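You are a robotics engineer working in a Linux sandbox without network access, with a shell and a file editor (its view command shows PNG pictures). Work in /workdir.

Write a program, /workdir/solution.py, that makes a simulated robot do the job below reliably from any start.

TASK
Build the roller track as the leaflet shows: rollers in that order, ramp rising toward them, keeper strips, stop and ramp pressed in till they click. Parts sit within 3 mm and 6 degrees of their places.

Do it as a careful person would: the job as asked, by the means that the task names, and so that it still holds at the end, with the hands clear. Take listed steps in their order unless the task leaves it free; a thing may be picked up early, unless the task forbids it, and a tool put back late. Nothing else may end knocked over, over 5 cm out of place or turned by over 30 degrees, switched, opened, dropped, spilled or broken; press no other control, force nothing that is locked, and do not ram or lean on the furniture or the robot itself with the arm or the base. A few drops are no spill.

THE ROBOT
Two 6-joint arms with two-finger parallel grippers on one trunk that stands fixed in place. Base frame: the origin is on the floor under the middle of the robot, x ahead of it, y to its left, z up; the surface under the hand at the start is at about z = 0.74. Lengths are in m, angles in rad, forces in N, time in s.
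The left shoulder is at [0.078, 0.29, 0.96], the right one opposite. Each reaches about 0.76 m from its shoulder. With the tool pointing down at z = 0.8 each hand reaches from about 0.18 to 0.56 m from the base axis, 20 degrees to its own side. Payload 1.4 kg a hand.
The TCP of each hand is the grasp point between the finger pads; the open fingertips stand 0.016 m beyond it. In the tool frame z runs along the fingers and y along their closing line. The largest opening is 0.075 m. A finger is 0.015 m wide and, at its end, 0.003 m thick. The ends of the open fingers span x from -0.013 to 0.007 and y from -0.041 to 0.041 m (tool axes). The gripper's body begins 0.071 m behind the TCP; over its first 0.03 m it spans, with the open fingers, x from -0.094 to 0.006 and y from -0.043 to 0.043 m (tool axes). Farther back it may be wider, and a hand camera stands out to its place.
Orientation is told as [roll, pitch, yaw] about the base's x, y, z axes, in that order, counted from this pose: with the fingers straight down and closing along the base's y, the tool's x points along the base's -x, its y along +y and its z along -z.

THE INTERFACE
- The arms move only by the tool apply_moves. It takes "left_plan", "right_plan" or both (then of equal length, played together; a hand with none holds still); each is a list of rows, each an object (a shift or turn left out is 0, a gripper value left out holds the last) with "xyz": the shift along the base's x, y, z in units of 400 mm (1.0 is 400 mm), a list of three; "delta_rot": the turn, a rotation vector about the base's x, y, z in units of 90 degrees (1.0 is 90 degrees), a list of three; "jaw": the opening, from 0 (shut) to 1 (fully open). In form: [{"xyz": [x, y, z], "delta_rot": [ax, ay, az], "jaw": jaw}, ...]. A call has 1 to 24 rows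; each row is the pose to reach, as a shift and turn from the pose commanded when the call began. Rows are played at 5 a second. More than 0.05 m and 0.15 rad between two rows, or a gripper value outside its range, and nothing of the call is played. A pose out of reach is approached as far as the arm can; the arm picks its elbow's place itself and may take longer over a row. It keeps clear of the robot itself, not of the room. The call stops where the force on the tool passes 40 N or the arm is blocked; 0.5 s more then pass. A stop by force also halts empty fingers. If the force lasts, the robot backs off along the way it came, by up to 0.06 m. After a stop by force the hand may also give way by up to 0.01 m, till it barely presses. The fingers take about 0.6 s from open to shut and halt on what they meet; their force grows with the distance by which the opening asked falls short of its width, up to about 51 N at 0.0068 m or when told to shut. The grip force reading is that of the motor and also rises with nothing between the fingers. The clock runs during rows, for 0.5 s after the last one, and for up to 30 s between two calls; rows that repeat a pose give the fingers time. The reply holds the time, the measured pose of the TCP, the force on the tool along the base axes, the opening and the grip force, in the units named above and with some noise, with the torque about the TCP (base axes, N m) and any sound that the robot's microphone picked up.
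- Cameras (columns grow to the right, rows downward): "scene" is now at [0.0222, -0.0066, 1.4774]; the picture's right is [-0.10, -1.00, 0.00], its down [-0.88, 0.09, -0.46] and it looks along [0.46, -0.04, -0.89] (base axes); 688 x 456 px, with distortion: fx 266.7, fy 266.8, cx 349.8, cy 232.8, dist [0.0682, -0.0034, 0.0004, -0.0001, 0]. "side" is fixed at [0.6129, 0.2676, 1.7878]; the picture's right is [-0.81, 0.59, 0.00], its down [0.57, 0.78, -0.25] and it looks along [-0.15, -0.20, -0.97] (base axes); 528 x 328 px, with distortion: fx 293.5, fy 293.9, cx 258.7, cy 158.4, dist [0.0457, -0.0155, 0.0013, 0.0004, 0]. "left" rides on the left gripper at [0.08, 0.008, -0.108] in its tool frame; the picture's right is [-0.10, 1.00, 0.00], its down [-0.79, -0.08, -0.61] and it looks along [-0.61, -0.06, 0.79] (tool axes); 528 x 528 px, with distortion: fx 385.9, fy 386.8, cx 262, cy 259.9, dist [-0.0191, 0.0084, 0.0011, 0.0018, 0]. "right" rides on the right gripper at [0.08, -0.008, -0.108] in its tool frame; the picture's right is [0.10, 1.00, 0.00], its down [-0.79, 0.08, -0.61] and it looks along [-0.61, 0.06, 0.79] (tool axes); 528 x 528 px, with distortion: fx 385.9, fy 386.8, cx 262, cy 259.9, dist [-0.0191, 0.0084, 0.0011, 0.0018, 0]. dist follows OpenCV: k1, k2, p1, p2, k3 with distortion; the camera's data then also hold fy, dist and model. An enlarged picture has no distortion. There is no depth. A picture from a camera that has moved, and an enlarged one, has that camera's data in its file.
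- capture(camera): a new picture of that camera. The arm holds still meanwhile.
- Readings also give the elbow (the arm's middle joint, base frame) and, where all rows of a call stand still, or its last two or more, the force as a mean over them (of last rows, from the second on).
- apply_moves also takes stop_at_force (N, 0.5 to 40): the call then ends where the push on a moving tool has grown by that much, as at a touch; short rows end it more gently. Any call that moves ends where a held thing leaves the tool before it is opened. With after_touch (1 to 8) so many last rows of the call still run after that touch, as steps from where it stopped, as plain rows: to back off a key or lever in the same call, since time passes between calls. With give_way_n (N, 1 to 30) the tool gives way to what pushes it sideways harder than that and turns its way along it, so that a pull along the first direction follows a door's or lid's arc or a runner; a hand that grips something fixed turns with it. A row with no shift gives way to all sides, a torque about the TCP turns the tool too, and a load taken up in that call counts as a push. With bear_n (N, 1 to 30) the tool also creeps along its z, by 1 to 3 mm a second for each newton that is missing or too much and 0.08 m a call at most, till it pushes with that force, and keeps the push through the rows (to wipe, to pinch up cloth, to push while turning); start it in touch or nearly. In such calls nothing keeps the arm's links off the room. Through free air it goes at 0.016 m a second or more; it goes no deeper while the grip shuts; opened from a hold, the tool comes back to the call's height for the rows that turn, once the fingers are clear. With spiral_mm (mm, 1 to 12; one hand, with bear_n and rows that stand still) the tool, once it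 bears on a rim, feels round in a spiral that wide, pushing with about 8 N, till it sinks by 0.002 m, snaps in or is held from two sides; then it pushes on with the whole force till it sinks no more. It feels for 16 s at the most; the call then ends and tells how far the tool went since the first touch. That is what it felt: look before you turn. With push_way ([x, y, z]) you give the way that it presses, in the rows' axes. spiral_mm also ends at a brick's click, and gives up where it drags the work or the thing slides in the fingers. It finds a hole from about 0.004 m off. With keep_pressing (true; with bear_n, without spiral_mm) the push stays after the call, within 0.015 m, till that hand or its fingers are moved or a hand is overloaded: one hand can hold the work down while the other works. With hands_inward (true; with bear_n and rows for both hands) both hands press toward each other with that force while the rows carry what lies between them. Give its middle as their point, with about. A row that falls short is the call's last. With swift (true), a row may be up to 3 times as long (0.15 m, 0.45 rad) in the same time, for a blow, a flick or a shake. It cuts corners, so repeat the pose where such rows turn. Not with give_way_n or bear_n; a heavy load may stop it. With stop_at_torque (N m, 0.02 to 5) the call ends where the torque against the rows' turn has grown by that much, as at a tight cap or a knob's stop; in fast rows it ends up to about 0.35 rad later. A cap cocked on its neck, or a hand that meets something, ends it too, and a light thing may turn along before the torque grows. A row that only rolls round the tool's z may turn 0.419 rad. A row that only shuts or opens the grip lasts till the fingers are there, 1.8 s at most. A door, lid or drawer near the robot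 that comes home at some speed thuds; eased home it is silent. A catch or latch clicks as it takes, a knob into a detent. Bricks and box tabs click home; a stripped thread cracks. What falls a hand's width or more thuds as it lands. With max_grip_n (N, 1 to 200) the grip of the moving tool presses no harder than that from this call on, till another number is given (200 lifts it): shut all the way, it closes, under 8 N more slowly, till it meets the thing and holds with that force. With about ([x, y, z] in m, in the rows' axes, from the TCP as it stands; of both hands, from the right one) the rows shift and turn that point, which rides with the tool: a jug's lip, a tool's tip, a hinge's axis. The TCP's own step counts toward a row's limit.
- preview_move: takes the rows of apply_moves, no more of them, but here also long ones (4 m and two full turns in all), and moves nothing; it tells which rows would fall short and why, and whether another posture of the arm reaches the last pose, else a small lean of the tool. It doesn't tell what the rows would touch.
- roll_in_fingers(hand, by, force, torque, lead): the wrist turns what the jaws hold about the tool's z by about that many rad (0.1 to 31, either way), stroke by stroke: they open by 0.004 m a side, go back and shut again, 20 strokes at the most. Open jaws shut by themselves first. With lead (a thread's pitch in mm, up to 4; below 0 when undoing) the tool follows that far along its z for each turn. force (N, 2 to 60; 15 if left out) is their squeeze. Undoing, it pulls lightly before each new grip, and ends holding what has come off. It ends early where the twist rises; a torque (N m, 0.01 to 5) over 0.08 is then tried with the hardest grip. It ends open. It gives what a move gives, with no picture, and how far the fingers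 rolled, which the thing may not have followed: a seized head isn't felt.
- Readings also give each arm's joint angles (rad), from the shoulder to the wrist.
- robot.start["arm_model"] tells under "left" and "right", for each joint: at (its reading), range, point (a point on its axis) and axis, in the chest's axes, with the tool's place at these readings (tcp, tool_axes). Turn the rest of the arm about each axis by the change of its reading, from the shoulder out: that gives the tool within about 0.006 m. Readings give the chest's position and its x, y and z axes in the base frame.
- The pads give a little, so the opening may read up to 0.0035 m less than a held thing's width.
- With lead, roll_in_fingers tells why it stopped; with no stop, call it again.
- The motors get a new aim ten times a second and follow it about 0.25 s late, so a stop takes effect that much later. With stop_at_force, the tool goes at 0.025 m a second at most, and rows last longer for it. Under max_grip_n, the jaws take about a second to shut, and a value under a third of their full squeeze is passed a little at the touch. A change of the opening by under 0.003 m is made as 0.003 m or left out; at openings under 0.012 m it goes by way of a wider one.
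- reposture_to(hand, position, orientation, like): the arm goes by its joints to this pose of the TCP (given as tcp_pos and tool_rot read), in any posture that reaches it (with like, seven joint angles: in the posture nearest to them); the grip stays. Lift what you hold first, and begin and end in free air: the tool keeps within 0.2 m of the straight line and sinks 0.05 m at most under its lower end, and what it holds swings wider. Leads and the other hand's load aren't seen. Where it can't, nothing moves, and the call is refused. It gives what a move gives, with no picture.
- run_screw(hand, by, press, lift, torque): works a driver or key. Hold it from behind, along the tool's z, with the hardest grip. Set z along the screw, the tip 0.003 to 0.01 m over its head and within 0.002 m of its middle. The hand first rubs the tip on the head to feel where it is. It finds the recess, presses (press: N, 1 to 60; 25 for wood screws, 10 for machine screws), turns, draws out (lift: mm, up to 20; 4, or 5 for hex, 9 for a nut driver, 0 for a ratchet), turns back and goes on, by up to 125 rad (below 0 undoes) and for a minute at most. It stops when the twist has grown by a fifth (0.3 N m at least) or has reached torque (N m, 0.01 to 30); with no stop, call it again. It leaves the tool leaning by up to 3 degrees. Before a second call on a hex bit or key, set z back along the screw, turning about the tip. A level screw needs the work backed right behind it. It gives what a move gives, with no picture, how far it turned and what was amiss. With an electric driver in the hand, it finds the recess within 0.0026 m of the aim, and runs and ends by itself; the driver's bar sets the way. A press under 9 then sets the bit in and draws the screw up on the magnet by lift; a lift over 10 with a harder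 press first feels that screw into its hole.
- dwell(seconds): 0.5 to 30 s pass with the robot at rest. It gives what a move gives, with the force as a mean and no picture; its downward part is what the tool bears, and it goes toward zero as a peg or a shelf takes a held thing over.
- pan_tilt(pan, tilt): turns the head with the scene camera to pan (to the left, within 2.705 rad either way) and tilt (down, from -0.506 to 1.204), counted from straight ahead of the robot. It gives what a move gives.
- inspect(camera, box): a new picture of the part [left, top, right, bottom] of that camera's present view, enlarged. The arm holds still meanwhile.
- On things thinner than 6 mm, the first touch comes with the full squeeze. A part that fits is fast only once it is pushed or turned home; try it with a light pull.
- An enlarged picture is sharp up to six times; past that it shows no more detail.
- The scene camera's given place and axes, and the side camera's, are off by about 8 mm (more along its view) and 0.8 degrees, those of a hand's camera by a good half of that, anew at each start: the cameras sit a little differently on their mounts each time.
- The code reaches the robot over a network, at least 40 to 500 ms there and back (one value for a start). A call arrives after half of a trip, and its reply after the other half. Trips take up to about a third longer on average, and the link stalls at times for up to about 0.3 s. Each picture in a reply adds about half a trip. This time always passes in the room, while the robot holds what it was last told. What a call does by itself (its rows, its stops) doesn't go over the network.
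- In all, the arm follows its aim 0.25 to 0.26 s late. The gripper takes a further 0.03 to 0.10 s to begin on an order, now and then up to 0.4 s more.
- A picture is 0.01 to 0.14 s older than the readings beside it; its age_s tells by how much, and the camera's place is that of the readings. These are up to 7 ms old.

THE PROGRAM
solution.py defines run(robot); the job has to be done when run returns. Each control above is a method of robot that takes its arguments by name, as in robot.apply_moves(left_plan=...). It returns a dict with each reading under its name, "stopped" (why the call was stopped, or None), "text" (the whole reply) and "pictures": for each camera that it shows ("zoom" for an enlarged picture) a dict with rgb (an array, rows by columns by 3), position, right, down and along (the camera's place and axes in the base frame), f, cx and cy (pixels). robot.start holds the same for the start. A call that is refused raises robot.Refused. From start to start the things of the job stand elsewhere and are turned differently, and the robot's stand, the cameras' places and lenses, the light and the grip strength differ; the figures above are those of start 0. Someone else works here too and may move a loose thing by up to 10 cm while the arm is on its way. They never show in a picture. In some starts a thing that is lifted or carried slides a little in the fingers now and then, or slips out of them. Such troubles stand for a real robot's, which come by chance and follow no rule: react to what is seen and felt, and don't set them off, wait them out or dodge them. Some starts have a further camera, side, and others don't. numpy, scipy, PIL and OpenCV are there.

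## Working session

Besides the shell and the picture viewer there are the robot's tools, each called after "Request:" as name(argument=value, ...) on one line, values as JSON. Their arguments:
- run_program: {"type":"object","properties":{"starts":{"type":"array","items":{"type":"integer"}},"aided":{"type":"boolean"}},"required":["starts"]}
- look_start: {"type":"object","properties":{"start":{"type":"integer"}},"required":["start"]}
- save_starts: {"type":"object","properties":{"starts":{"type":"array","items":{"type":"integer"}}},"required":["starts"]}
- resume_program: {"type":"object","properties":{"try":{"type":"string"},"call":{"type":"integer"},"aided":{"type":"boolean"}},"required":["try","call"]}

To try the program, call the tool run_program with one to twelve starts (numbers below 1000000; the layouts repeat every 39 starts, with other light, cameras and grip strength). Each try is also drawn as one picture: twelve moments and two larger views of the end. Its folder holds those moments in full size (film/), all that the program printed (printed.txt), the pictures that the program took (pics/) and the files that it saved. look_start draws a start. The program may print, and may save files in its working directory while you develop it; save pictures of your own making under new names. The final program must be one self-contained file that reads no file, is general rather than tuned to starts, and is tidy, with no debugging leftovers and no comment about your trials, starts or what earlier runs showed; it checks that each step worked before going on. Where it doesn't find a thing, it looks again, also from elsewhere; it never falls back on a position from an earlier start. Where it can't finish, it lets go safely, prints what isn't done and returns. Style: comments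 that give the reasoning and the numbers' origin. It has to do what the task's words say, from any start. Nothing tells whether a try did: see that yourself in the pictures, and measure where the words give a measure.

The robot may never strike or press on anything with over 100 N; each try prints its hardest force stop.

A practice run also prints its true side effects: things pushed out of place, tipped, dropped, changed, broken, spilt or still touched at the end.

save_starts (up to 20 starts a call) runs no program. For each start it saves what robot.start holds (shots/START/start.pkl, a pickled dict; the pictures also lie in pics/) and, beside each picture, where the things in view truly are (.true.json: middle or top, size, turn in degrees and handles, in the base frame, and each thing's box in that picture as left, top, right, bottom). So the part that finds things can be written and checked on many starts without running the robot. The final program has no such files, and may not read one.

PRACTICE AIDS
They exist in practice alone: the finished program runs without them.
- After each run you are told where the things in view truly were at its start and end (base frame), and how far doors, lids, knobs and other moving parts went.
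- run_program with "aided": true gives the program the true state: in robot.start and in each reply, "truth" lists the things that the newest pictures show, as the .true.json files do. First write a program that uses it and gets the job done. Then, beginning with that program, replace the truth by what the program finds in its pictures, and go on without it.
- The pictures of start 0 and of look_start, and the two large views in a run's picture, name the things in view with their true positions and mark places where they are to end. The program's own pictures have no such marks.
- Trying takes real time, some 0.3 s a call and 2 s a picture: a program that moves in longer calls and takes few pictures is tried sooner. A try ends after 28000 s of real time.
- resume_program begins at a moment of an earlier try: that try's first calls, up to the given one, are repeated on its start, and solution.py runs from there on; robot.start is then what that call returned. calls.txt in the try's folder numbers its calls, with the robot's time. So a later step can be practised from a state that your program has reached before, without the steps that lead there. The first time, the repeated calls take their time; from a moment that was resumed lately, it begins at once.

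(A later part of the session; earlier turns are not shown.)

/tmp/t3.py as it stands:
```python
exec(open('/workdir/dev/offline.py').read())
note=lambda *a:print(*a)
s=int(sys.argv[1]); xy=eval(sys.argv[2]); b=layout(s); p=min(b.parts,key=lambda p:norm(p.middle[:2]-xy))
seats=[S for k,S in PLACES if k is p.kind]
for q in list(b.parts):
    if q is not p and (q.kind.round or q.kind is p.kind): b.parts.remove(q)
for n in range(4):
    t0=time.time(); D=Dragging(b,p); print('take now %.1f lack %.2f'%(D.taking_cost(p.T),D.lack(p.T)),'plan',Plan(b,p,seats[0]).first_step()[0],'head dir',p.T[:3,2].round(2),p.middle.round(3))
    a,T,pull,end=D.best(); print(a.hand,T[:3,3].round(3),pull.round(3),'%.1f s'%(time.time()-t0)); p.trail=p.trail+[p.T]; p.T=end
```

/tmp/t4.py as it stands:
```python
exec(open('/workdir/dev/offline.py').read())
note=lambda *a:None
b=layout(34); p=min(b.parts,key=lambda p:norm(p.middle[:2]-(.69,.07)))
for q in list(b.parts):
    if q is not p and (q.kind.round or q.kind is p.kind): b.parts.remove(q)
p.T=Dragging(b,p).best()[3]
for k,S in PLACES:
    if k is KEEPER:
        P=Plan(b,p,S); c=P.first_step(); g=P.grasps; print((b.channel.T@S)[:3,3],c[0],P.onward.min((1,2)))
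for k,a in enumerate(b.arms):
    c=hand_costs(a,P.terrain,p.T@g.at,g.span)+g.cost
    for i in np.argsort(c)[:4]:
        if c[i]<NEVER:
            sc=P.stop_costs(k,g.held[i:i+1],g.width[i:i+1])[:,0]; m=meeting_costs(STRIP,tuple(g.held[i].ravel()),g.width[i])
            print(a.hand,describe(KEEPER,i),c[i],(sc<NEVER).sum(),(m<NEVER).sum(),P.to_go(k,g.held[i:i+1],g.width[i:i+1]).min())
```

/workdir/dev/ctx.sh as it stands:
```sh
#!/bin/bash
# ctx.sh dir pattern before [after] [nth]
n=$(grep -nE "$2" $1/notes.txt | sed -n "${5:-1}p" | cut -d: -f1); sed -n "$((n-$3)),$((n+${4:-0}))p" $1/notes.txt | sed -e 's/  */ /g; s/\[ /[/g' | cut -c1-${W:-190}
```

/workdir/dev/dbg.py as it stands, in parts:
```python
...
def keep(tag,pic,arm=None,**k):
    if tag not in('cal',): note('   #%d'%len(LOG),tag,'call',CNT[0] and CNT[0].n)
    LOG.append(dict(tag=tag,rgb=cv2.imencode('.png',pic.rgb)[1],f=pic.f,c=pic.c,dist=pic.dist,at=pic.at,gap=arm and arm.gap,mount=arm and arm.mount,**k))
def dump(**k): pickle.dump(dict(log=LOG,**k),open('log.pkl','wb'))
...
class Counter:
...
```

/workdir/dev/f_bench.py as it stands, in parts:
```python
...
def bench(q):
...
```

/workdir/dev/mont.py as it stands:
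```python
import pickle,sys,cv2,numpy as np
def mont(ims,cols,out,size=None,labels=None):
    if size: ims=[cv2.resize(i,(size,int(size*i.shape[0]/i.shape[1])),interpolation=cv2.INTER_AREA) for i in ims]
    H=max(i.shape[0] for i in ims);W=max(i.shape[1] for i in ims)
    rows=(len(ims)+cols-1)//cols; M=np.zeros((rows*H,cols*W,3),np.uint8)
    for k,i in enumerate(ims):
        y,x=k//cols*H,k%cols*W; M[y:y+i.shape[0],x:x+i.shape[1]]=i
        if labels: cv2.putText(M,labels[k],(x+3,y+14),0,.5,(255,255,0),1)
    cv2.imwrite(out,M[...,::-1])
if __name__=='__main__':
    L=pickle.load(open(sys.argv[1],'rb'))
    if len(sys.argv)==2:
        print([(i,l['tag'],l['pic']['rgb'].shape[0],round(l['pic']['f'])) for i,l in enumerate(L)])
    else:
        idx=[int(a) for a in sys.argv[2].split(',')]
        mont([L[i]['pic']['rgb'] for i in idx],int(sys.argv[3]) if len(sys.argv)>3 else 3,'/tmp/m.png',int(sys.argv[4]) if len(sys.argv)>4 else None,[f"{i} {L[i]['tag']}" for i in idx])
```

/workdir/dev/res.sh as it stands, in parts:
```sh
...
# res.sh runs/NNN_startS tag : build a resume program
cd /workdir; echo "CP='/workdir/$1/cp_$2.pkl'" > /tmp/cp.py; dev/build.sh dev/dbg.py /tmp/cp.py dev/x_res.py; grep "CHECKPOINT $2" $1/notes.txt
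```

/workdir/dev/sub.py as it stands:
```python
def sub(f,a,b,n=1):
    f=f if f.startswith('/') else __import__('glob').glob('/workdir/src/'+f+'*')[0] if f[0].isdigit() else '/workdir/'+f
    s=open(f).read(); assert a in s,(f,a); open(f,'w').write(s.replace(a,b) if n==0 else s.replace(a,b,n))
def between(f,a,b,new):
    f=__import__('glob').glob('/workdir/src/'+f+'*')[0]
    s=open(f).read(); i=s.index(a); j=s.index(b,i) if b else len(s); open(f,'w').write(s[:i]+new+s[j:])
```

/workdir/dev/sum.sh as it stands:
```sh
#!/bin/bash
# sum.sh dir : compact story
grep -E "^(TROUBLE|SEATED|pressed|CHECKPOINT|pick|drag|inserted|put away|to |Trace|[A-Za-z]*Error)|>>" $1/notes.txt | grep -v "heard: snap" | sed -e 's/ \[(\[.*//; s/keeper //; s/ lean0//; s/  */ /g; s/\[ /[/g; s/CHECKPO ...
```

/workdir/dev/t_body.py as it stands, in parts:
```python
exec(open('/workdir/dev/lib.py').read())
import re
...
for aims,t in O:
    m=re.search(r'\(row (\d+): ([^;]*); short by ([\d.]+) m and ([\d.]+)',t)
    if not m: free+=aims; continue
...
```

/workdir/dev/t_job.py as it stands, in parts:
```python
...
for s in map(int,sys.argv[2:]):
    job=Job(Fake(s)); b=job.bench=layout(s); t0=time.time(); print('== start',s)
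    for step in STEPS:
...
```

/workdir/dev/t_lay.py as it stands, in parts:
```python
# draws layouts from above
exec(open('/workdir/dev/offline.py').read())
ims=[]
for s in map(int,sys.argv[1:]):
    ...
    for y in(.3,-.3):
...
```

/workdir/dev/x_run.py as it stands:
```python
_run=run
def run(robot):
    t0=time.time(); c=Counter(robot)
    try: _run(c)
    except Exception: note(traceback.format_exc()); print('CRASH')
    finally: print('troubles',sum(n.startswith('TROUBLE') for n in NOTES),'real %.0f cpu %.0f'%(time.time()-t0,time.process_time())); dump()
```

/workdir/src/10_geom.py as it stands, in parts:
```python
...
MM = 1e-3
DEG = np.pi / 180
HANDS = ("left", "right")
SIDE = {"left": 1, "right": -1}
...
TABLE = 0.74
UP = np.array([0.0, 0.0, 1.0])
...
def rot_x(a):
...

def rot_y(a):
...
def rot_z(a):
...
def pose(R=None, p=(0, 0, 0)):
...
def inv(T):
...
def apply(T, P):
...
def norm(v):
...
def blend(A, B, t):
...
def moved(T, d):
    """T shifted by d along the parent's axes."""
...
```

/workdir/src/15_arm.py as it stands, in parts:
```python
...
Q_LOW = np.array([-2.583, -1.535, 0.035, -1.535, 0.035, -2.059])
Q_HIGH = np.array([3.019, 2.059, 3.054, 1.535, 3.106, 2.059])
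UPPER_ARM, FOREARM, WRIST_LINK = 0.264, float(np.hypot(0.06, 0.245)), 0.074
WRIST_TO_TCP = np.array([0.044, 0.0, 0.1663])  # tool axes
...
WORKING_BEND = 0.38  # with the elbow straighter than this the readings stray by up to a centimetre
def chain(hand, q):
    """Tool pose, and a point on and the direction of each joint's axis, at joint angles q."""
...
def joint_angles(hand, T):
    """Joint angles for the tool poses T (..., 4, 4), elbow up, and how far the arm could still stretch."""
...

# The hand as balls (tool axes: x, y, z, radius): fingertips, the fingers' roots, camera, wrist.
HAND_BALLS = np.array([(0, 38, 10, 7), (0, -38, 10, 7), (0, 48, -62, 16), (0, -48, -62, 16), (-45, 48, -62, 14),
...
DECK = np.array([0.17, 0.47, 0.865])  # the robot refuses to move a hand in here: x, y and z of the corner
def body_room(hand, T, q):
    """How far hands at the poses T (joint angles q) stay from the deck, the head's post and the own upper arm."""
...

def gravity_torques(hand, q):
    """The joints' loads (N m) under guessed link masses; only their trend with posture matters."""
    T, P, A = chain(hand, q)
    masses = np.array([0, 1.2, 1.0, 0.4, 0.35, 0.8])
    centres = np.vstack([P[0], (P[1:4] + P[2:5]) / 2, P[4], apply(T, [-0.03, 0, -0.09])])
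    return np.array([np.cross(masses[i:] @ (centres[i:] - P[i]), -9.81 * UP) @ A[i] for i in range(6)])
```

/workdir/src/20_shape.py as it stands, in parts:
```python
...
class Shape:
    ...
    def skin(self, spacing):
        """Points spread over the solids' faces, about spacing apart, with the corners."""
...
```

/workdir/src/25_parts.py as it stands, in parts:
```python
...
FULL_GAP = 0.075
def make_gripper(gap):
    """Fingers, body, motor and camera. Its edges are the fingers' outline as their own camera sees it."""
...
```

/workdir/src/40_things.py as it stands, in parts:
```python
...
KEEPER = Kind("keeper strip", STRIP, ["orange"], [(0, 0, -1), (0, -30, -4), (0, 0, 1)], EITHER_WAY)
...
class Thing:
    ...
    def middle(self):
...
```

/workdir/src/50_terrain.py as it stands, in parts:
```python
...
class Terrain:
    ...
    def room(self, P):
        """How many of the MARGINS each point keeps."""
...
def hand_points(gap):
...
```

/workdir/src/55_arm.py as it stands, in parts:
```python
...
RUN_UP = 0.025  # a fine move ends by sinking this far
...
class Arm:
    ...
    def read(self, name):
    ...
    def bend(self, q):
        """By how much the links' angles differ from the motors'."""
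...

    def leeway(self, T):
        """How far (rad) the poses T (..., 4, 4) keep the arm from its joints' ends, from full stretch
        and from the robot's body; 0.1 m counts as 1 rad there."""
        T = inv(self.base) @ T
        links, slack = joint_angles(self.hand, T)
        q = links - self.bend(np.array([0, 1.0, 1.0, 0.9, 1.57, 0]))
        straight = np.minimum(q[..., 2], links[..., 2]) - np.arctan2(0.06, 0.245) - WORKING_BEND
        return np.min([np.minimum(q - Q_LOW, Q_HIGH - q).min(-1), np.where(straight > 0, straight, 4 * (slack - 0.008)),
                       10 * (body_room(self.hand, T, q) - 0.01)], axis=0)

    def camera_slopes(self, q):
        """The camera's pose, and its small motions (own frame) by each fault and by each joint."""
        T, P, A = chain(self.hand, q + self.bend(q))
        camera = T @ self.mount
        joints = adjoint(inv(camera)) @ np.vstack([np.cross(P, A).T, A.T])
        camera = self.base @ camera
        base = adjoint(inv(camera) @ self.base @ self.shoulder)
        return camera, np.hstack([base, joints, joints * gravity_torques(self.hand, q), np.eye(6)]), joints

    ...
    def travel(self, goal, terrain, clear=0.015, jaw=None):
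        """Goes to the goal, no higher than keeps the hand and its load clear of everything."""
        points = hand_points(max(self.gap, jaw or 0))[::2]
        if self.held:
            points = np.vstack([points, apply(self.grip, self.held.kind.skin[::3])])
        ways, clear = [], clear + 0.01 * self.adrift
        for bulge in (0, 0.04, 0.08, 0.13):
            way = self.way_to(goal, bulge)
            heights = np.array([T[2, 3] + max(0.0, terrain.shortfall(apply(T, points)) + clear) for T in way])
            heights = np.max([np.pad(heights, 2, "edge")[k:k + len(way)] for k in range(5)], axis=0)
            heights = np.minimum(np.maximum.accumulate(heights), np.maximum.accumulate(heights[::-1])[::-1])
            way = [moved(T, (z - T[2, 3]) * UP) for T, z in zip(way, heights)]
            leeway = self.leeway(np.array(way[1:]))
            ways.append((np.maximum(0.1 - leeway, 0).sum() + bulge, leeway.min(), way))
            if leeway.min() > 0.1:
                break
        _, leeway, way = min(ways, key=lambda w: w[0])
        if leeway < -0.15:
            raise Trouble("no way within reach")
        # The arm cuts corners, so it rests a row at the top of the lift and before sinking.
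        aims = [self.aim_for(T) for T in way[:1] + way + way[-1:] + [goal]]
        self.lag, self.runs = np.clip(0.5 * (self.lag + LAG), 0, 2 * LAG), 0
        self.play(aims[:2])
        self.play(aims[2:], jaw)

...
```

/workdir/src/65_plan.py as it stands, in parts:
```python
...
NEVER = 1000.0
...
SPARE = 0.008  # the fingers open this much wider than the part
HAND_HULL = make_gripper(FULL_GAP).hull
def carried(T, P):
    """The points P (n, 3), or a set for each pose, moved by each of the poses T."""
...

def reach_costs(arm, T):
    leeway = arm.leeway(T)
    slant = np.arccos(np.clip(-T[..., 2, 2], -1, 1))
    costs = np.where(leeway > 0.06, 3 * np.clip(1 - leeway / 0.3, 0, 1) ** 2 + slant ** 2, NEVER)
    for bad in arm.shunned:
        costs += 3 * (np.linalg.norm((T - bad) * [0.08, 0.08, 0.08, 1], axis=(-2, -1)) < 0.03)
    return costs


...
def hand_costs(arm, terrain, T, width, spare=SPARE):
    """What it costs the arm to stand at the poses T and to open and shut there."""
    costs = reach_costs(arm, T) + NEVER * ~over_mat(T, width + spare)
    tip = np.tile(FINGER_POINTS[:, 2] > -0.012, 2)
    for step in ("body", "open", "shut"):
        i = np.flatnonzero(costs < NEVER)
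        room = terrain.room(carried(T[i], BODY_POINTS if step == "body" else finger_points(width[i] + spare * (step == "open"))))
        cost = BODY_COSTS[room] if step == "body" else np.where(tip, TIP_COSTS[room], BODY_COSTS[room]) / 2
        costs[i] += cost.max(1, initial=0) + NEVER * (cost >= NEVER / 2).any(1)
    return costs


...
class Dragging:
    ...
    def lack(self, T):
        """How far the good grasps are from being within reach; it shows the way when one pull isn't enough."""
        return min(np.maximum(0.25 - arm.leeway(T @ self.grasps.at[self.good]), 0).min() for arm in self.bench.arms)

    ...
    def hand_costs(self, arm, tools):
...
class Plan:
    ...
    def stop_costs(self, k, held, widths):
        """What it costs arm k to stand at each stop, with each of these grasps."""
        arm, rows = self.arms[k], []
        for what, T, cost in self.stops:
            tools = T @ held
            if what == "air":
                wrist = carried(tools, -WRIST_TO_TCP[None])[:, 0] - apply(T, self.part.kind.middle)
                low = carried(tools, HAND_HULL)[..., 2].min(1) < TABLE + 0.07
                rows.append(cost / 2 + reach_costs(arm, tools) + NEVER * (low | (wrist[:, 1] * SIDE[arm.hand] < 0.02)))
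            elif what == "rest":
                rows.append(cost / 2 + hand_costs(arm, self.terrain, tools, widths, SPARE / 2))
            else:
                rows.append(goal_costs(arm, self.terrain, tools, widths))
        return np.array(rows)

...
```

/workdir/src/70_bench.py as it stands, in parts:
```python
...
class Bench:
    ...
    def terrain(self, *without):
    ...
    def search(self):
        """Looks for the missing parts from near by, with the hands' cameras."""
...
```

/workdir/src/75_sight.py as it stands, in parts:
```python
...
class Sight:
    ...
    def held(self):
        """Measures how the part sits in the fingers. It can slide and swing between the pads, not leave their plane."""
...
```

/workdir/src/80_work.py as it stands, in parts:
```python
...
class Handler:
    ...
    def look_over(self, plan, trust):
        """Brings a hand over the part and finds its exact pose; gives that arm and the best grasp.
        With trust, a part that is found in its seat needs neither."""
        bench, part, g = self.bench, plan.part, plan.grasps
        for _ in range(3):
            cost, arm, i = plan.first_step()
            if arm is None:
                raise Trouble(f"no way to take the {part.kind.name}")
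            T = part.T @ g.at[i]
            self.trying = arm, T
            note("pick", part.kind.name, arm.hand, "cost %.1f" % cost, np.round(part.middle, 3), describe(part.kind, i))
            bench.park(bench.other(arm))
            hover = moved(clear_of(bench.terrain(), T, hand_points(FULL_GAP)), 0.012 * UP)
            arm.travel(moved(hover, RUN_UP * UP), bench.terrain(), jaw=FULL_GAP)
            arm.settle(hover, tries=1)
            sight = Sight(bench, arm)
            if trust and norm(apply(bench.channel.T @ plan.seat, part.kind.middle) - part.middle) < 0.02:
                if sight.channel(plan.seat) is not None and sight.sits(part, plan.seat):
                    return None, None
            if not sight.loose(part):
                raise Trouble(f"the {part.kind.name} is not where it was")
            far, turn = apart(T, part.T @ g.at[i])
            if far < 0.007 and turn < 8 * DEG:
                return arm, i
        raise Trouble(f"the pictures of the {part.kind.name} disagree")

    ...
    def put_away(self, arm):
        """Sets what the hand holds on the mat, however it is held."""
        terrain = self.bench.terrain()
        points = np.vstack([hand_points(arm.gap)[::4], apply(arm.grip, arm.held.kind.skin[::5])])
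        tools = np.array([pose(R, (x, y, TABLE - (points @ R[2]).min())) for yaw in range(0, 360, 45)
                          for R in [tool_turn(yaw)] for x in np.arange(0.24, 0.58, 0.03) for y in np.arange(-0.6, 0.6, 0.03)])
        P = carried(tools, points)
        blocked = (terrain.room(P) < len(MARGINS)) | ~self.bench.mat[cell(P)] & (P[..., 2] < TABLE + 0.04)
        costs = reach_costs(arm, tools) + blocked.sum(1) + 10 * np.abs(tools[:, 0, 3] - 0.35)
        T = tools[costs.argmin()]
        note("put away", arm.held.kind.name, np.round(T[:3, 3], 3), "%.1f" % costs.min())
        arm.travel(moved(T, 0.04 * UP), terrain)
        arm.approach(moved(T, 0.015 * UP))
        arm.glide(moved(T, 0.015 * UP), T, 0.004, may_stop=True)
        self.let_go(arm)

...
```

```bash
cd /workdir && cat > /tmp/t5.py <<'E'
exec(open('/workdir/dev/lib.py').read())
import re
out=pickle.load(open('runs/029_start0/prev.pkl','rb')); D={}
for gap,way,r in out:
    m=re.search(r'\(row (\d+): ([^;]*);',r); D.setdefault(gap,[]).append((way,int(m[1])-1 if m else None,m[2] if m else r[:40]))
import collections
for g in D: print(g,collections.Counter(x[2] for x in D[g]))
for g in D:
    res=[];res2=[]
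    for (way,k,why),(_,k0,_) in zip(D[g],D[.075]):
        if k is None or k<2: continue
        T=blend(way[k-1],way[k],.5); q=joint_angles('left',T)[0]
        P=apply(T,make_gripper(g).skin(.004)); room=np.max([P[:,0]-DECK[0],P[:,2]-DECK[2]],axis=0); j=room.argmin()
        res.append((body_room('left',T,q)*1e3,room.min()*1e3,(k-(k0 or 0))*6)); res2.append((apply(inv(T),P[j])*1e3).round())
    res=np.array(res); print(g,len(res),'balls',np.percentile(res[:,0],[0,10,50,90,100]).round(),'shape',np.percentile(res[:,1],[0,10,50,90,100]).round(),'gain',np.percentile(res[:,2],[0,10,50,90,100]))
    if g==.045: print(' '.join('%.0f:%s'%(r[1],p.astype(int)) for r,p in sorted(zip(res.tolist(),res2),key=lambda x:x[0][1])[::3]).replace('  ',' '))
E
python3 /tmp/t5.py
```

```text
0.075 Counter({"the arm would meet the robot's body": 90})
0.045 Counter({"the arm would meet the robot's body": 90})
0.0 Counter({"the arm would meet the robot's body": 88, 'every row is in reach': 2})
0.075 88 balls [-33. -20. -11.  -7.  -3.] shape [-31. -18. -11.  -8.  -6.] gain [0. 0. 0. 0. 0.]
0.045 88 balls [-34. -29. -22. -18.  -8.] shape [-32. -19. -12.  -7.  -6.] gain [ 0.   4.2 12.  18.  18. ]
-32:[ 108 -22 -136] -27:[ 6 -25 16] -24:[ 45 -22 -98] -19:[108 -7 -98] -18:[ 108  22 -102] -17:[-95 -43 -88] -15:[-95 -43 -88] -15:[ 9 -43 -88] -15:[ 6 -25 16] -14:[ 6 -25 16] -14:[-95 -43 -88] -13:[ 6 25 16] -12:[ 9 -46 -48] -12:[ 6 -25 16] -12:[ 9 -46 -56] -11:[ 9 46 -48] -11:[ 9 46 -48] -11:[ 9 -46 -48] -10:[-74 -41 -40] -10:[-95 46 -48] -9:[ 9 45 -48] -9:[ 9 -45 -48] -9:[ 9 46 -48] -8:[ 6 -25 16] -8:[ 9 45 -48] -8:[ 9 -43 -88] -7:[ 9 -46 -48] -7:[ 9 45 -48] -7:[ 6 25 16] -6:[-95 -43 -88]
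0.0 86 balls [-49. -41. -30. -22.  -8.] shape [-36. -20. -14. -10.  -8.] gain [ 0.  6. 18. 36. 42.]
```

```bash
cd /workdir && cat > /tmp/e2.py <<'E'
exec(open('/workdir/dev/sub.py').read())
between('15','# The hand as balls','def gravity_torques','''def tool_poses(hand, q):
    """The tool poses for many sets of joint angles q (..., 6)."""
    s, flat = SIDE[hand], q.reshape(-1, 6)
    leans = np.cumsum(flat[:, 1:4], axis=1) - [0, np.arctan2(0.06, 0.245), 0]
    out, high = 0.02 + np.sin(leans) @ (UPPER_ARM, FOREARM, WRIST_LINK), np.cos(leans) @ (UPPER_ARM, FOREARM, WRIST_LINK)
    T = np.tile(np.eye(4), (len(flat), 1, 1))
    T[:, :3, :3] = (Rotation.from_euler("ZYX", np.c_[-s * flat[:, 0], leans[:, 2], -s * flat[:, 4]]).as_matrix()
                    @ Rotation.from_rotvec(np.outer(flat[:, 5], [0, 1, 0])).as_matrix() @ [[1, 0, 0], [0, 0, -s], [0, s, 0]])
    T[:, :3, 3] = np.c_[0.06 + out * np.cos(flat[:, 0]), s * (0.3 - out * np.sin(flat[:, 0])), 0.96 + high] + T[:, :3, :3] @ WRIST_TO_TCP
    return T.reshape(q.shape[:-1] + (4, 4))


# The shut hand as balls (tool axes: x, y, z, radius; and the side on which each moves as the fingers open):
# fingertips, the fingers' roots, the body's corners, camera and wrist.
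HAND_BALLS = np.array([(x, side * y, z, radius, side * opens) for side in (1, -1) for x, y, z, radius, opens in (
    (0, 0, 10, 7, 1), (0, 12, -55, 12, 1), (-45, 12, -50, 12, 1), (-85, 12, -55, 13, 1), (0, 32, -78, 13, 0), (-85, 32, -78, 13, 0))]
    + [(90, 0, -120, 28, 0), (-44, 0, -166, 40, 0)]) * [MM, MM, MM, MM, 0.5]
DECK = np.array([0.163, 0.47, 0.865])  # the robot refuses to move a hand in here: x, y and z of the corner


def body_room(hand, T, q, gap):
    """How far hands at the poses T (joint angles q) stay from the deck, the head's post and the own upper arm."""
    balls = HAND_BALLS[:, :3] + np.multiply.outer(gap, np.outer(HAND_BALLS[:, 4], [0, 1, 0]))
    P = balls @ np.swapaxes(T[..., :3, :3], -1, -2) + T[..., None, :3, 3]
    swing, lean = -SIDE[hand] * q[..., :1], q[..., 1:2]
    outward = np.stack([np.cos(swing), np.sin(swing), 0 * swing], -1)
    along = outward * np.sin(lean)[..., None] + UP * np.cos(lean)[..., None]
    off = P - [0.06, 0.3 * SIDE[hand], 0.96] - 0.02 * outward
    off -= along * np.clip((off * along).sum(-1, keepdims=True), -0.03, UPPER_ARM)
    room = np.min([np.linalg.norm(off, axis=-1) - 0.045, np.hypot(P[..., 0], P[..., 1]) - 0.06,
                   np.max([P[..., 0] - DECK[0], np.abs(P[..., 1]) - DECK[1], P[..., 2] - DECK[2]], axis=0)], axis=0)
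    return (room - HAND_BALLS[:, 3]).min(-1)


''')
between('55','    def leeway(self','    def camera_slopes','''    def leeway(self, T, gap=FULL_GAP):
        """How far (rad) the poses T (..., 4, 4) keep the arm from its joints' ends, from full stretch
        and from the robot's body; 0.1 m counts as 1 rad there."""
        shape, T = T.shape[:-2], T.reshape(-1, 4, 4)
        links, slack = joint_angles(self.hand, inv(self.base) @ T)
        q = links - self.bend(np.array([0, 1.0, 1.0, 0.9, 1.57, 0]))
        straight = np.minimum(q[:, 2], links[:, 2]) - np.arctan2(0.06, 0.245) - WORKING_BEND
        leeway = np.minimum(np.minimum(q - Q_LOW, Q_HIGH - q).min(1), np.where(straight > 0, straight, 4 * (slack - 0.008)))
        # The body must be clear of the hand where it truly is, and where the robot takes it to be.
        i = np.flatnonzero((T[:, 0, 3] < 0.4) & (leeway > -0.2))
        if len(i):
            rooms = [body_room(self.hand, at, q[i], np.broadcast_to(gap, len(T))[i]) for at in (T[i], tool_poses(self.hand, q[i]))]
            leeway[i] = np.minimum(leeway[i], 10 * (np.minimum(rooms[0] + 0.004, rooms[1]) - 0.003))
        return leeway.reshape(shape)

''')
sub('55','''            leeway = self.leeway(np.array(way[1:]))''','''            leeway = self.leeway(np.array(way[1:]), gap)''')
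sub('55','''        points = hand_points(max(self.gap, jaw or 0))[::2]
''','''        gap = self.gap if jaw is None else jaw
        points = hand_points(max(self.gap, gap))[::2]
''')
sub('65','''def reach_costs(arm, T):
    leeway = arm.leeway(T)''','''def reach_costs(arm, T, gap):
    leeway = arm.leeway(T, np.minimum(gap, FULL_GAP))''')
sub('65','costs = reach_costs(arm, T) + NEVER','costs = reach_costs(arm, T, width + spare) + NEVER')
sub('65','reach_costs(arm, tools) + NEVER * (low','reach_costs(arm, tools, widths + 3 * SPARE) + NEVER * (low')
sub('80','reach_costs(arm, tools) + blocked','reach_costs(arm, tools, arm.gap + SPARE) + blocked')
sub('65','arm.leeway(T @ self.grasps.at[self.good]), 0)','arm.leeway(T @ self.grasps.at[self.good], self.grasps.span[self.good]), 0)')
sub('80','''            arm.travel(moved(hover, RUN_UP * UP), bench.terrain(), jaw=FULL_GAP)
''','''            # Wide open fingers hide least of the part, but near the robot's body there is no room for them.
            gap = FULL_GAP if arm.leeway(hover) > 0.1 else min(g.span[i] + SPARE, FULL_GAP)
            arm.travel(moved(hover, RUN_UP * UP), bench.terrain(), jaw=gap)
''')
E
python3 /tmp/e2.py; cat > /tmp/t5.py <<'E'
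exec(open('/workdir/dev/lib.py').read())
import re
q=np.random.default_rng(0).uniform(Q_LOW,Q_HIGH,(5,6))
for h in HANDS: print(max(np.abs(tool_poses(h,x)-chain(h,x)[0]).max() for x in q))
out=pickle.load(open('runs/029_start0/prev.pkl','rb'))+[(-1,w,r) for w,r in pickle.load(open('runs/027_start0/prev.pkl','rb'))]; D={}
for gap,way,r in out:
    m=re.search(r'\(row (\d+): ([^;]*);',r)
    if m and 'body' in m[2] and int(m[1])>2:
        k=int(m[1])-1; T=way[k]; D.setdefault(gap,[]).append(body_room('left',T,joint_angles('left',T)[0],.075 if gap<0 else gap)*1e3)
for g in D: print(g,len(D[g]),np.percentile(D[g],[0,10,50,90,97,100]).round())
E
python3 /tmp/t5.py; python3 /tmp/t3.py 34 .69,.07 & python3 /tmp/t3.py 8 .21,-.26 > /tmp/o1.txt; wait; cat /tmp/o1.txt
```

```text
6.661338147750939e-16
6.661338147750939e-16
0.075 88 [-27. -16.  -5.  -1.  -0.   2.]
0.045 88 [-28. -20.  -7.  -2.  -1.   0.]
0.0 86 [-30. -21. -10.  -5.  -3.  -2.]
-1 119 [-41. -27. -11.  -0.   5.  17.]
take now 1000.0 lack 0.47 plan 1000.0 head dir [ 0.99 -0.07  0.14] [0.691 0.073 0.745]
 drag depth 0 57 9.5
left [0.68  0.154 0.76 ] [ 0.027 -0.065  0.   ] 10.6 s
take now 6.2 lack 0.28 plan 1000.0 head dir [ 0.94 -0.32  0.14] [0.696 0.011 0.745]
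 drag depth 0 36 9.1
right [ 0.656 -0.069  0.762] [-0.     0.025  0.   ] 2.2 s
take now 6.5 lack 0.29 plan 1000.0 head dir [ 0.92 -0.37  0.14] [0.7   0.034 0.745]
 drag depth 0 35 7.9
left [0.715 0.111 0.76 ] [ 0.    -0.025  0.   ] 2.1 s
take now 5.1 lack 0.09 plan 1000.0 head dir [ 0.9  -0.42  0.14] [0.695 0.011 0.745]
 drag depth 0 26 8.1
right [ 0.647 -0.065  0.762] [-0.     0.025  0.   ] 2.6 s
take now 3.4 lack 0.08 plan 9.588460980855455 head dir [-1.    0.05  0.  ] [ 0.208 -0.263  0.747]
 drag depth 0 39 5.3
right [ 0.217 -0.354  0.764] [-0.017  0.042  0.   ] 11.5 s
take now 2.6 lack 0.02 plan 8.893764747135812 head dir [-0.98  0.19  0.  ] [ 0.203 -0.222  0.747]
 drag depth 0 36 3.4
right [ 0.226 -0.144  0.766] [0.025 0.    0.   ] 2.7 s
take now 1.1 lack 0.00 plan 7.393266129884721 head dir [-0.95  0.32  0.  ] [ 0.217 -0.218  0.747]
 drag depth 0 23 3.4
right [ 0.25  -0.147  0.765] [ 0.    -0.025  0.   ] 3.9 s
take now 1.1 lack 0.00 plan 7.471823962804457 head dir [-0.93  0.36  0.  ] [ 0.213 -0.242  0.747]
 drag depth 0 24 4.1
right [ 0.195 -0.321  0.764] [-0.     0.025  0.   ] 3.1 s
```

```bash
cd /workdir && cat >> /tmp/t4.py <<'E'
a=b.arms[1]; c=hand_costs(a,P.terrain,p.T@g.at,g.span)+g.cost; i=c.argmin(); print(g.held[i].round(2))
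S=np.array([T for w,T,_ in P.stops if w=='air']); tools=S@g.held[i]; lee=a.leeway(tools)
wrist=carried(tools,-WRIST_TO_TCP[None])[:,0]-carried(S,KEEPER.middle[None])[:,0]; low=carried(tools,HAND_HULL)[...,2].min(1)-TABLE
q=joint_angles('right',tools)[0]
print((lee>.06).sum(),(wrist[:,1]<-.02).sum(),(low>.07).sum(),((lee>.06)&(wrist[:,1]<-.02)).sum())
for j in np.flatnonzero((wrist[:,1]<-.02)&(low>.03))[::6]: print(lee[j].round(2),low[j].round(3),q[j].round(2))
E
python3 /tmp/t4.py | tail -22
```

```text
[ 0.5458 -0.1585  0.743 ] 1000.0 [10.9615  0.    ]
right w38 tip[-80   6  19] dir[ 0.71 -0.7   0.09] lean0 6.208717686688798 0 678 1013.9155535888824
right w38 tip[-80   4  19] dir[ 0.71 -0.71  0.05] lean0 7.044939430084782 0 656 1013.9155535888824
right w38 tip[-80   5  19] dir[ 0.71 -0.71  0.  ] lean15 14.736857313101968 1 644 1003.2123719083907
right w38 tip[-60   5  19] dir[ 0.71 -0.71  0.  ] lean15 15.164228084828544 0 556 1013.9155535888824
[[-0.71 -0.    0.71 -0.09]
 [-0.7  -0.13 -0.7   0.02]
 [ 0.09 -0.99  0.09  0.02]
 [ 0.    0.    0.    1.  ]]
8 132 96 0
-0.64 0.09 [0.37 1.27 0.64 2.04 0.68 2.7 ]
-0.88 0.133 [ 0.54  0.78  1.1   1.52  1.03 -2.94]
-0.63 0.103 [ 0.38  0.77  1.33  1.41  0.74 -2.69]
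-1.21 0.057 [0.48 1.7  0.36 2.75 0.93 0.11]
-0.93 0.071 [0.27 1.58 0.36 2.47 0.55 1.98]
-0.91 0.038 [0.39 1.5  0.36 2.39 0.88 2.97]
-0.83 0.149 [0.4  0.69 1.27 1.21 0.9  2.89]
-1.26 0.043 [0.26 1.74 0.36 2.79 0.54 1.32]
-1.02 0.103 [0.37 1.35 0.36 2.14 0.98 3.08]
-0.82 0.09 [0.39 1.46 0.36 2.36 1.01 2.37]
-1.15 0.058 [0.31 1.63 0.36 2.69 0.82 0.51]
-0.64 0.043 [ 0.48  1.12  2.53 -2.17  1.26 -1.63]
```

```bash
cd /workdir && cat > /tmp/e2.py <<'E'
exec(open('/workdir/dev/sub.py').read())
between('65','    turns = [(yaw, pitch, roll) for yaw, pitch in','def trailed','''    tips = [(pitch, roll) for pitch in (0, -22, 22) for roll in (-45, 45, -20, 20, -70, 70)] + [(0, 0)]
    for x, yaws in ((0.32, (0, 25, -25, 70, -70)), (0.39, (0, 45, -45, 90))):
        for yaw in yaws:
            for pitch, roll in tips:
                for spin in range(0, 360, 180 if kind is KEEPER else 90):
                    R = rot_z(yaw * DEG) @ rot_y(pitch * DEG) @ rot_x(roll * DEG) @ rot_z(spin * DEG)
                    yield pose(R, [x, 0, TABLE + 0.12 + 0.07 * abs(np.sin(pitch * DEG))] - R @ kind.middle)


''')
E
python3 /tmp/e2.py; python3 /tmp/t3.py 34 .69,.07 | head -7; (python3 dev/t_job.py 100 $(seq 0 2 38) > /tmp/o1.txt 2>&1 &  python3 dev/t_job.py 100 $(seq 1 2 38) > /tmp/o2.txt 2>&1 & ) ; sleep 560; cat /tmp/o1.txt /tmp/o2.txt | sed -e 's/  */ /g' | tr '\n' ' ' | sed 's/== start/\n/g'
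```

```text
take now 1000.0 lack 0.47 plan 1000.0 head dir [ 0.99 -0.07  0.14] [0.691 0.073 0.745]
 drag depth 0 57 9.5
left [0.68  0.154 0.76 ] [ 0.027 -0.065  0.   ] 16.0 s
take now 6.2 lack 0.28 plan 13.441891788034342 head dir [ 0.94 -0.32  0.14] [0.696 0.011 0.745]
 drag depth 0 36 9.1
right [ 0.656 -0.069  0.762] [-0.     0.025  0.   ] 3.8 s
take now 6.5 lack 0.29 plan 13.708339315867535 head dir [ 0.92 -0.37  0.14] [0.7   0.034 0.745]
Still running in the background as job /tmp/bash_jobs.1000/5881a7e0db0e (pid 6531).
```

```bash
sleep 240; cat /tmp/o1.txt /tmp/o2.txt | sed -e 's/  */ /g; s/\[[^]]*\] \[[^]]*\] \[/[/' | tr '\n' ' ' | sed 's/== start/\n/g' | awk '{ if ($0 ~ /DRAG|FAIL|UNDONE|Error/) print; else printf "%s; ", $0 }'; pgrep -f t_job; free -m
```

```text
6540
6541
               total        used        free      shared  buff/cache   available
Mem:            3984         861        2965          13         384        3123
Swap:              0           0           0
```

```bash
for i in $(seq 56); do pgrep -f t_job >/dev/null || break; sleep 10; done; cat /tmp/o1.txt /tmp/o2.txt | sed -e 's/  */ /g; s/\[[^]]*\] \[[^]]*\] \[/[/' | tr '\n' ' ' | sed 's/== start/\n/g' | awk '{ if ($0 ~ /DRAG|FAIL|UNDONE|Error/) print; else printf "%s; ", $0 }'; pgrep -f t_job
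```

```text
;  0  43 s  ;  2  38 s  ;  4  38 s  ;  6  37 s  ;  8  37 s  ;  10  47 s  ;  12  DRAG stop [ 0.7 -0.01] right [ 0. -0.1 0. ]  DRAG stop [ 0.7 -0.11] right [ 0.01 -0.023 0. ]  44 s  
 14  38 s  ;  16  45 s  ;  18  61 s  ;  20  53 s  ;  22  42 s  ;  24  DRAG keeper strip [ 0.67 -0.02] right [-0.038 -0.092 0. ]  43 s  
 26  51 s  ;  28  56 s  ;  30  44 s  ;  32  DRAG keeper strip [ 0.72 -0.22] right [ 0. -0.1 0. ]  49 s  
 34  DRAG keeper strip [0.69 0.07] left [ 0.027 -0.065 0. ]  67 s  
 36  DRAG keeper strip [ 0.74 -0.19] right [-0.025 -0. 0. ]  51 s  
 38  DRAG ramp [ 0.66 -0.01] left [-0. 0.1 0. ]  DRAG ramp [0.66 0.09] left [-0.065 0.027 0. ]  48 s  
 1  43 s  ;  3  45 s  ;  5  49 s  ;  7  DRAG keeper strip [0.71 0.08] left [-0.032 0.032 0. ]  DRAG keeper strip [ 0.7 -0.3] right [-0.045 -0. 0. ]  64 s  
 9  63 s  ;  11  58 s  ;  13  33 s  ;  15  48 s  ;  17  DRAG stop [ 0.62 -0.16] right [-0.023 -0.01 0. ]  45 s  
 19  43 s  ;  21  DRAG ramp [0.62 0.22] left [-0.065 -0.027 0. ]  48 s  
 23  DRAG keeper strip [0.68 0.21] left [0.038 0.092 0. ]  DRAG keeper strip [0.72 0.31] left [-0.049 0.049 0. ]  52 s  
 25  64 s  ;  27  50 s  ;  29  52 s  ;  31  49 s  ;  33  63 s  ;  35  44 s  ;  37  39 s  ; 
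```

```bash
cd /workdir && python3 - <<'E'
s=open('dev/dbg.py').read()
s=s.replace("mount=arm and arm.mount,**k))","mount=arm and arm.mount,state=state(),hand=arm and arm.hand,truth=CNT[0] and CNT[0].truth,**k))")
s+='''_init=Bench.__init__
def _bi(b,robot): _init(b,robot); HOOK['b']=b
Bench.__init__=_bi
def state():
    b=HOOK.get('b')
    return b and dict(fixtures=[(t.kind.name,t.T) for t in b.fixtures],parts=[(t.kind.name,t.T,t.seat) for t in b.parts],
        arms=[dict(T=a.T,gap=a.gap,mount=a.mount,held=b.parts.index(a.held) if a.held in b.parts else None,grip=a.grip,meant=a.meant,width=a.width) for a in b.arms])
'''
open('dev/dbg.py','w').write(s)
E
dev/build.sh dev/dbg.py dev/x_run.py; cat dev/lib.py | head -20
```

```text
import glob,pickle,sys,json
sys.path.insert(0,'/workdir/dev')
for _f in sorted(glob.glob('/workdir/src/*.py')): exec(compile(open(_f).read(),_f,'exec'))
from mont import mont
np.set_printoptions(precision=4,suppress=True,linewidth=170)
def overlay(pic,items,hiders=(),scale=1,gam=1.,step=5):
    im=cv2.resize((255*(pic.rgb/255.)**gam).astype(np.uint8),None,fx=scale,fy=scale,interpolation=cv2.INTER_CUBIC)
    for k,(sh,T) in enumerate(items):
        P,D,w,_=outline(pic,sh,T,hiders,step/scale)
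        for u in pic.project(apply(T,P)):
            u=(u+.5)*scale-.5; cv2.circle(im,(int(round(u[0]*8)),int(round(u[1]*8))),5,[(255,0,255),(0,255,0),(0,255,255)][k%3],-1,cv2.LINE_AA,3)
    return im
def loadpic(f):
    p=json.load(open(f+'.json')); p['rgb']=cv2.imread(f+'.png')[...,::-1].copy(); return p
def lastrun(s): return sorted(glob.glob(f'/workdir/runs/*_start{s}'))[-1]
def unkeep(l):
    t=l['at']; p=Picture(dict(rgb=cv2.imdecode(l['rgb'],1),f=l['f'][0],fy=l['f'][1],cx=l['c'][0],cy=l['c'][1],dist=l['dist'],position=t[:3,3],right=t[:3,0],down=t[:3,1],along=t[:3,2])); return p
KINDS={k.name:k for k in list(ROLLERS.values())+[KEEPER,CARTON_STOP,ENTRY_RAMP,TRACK,ROLLER_RACK,STRIP_HOLDER]}
```

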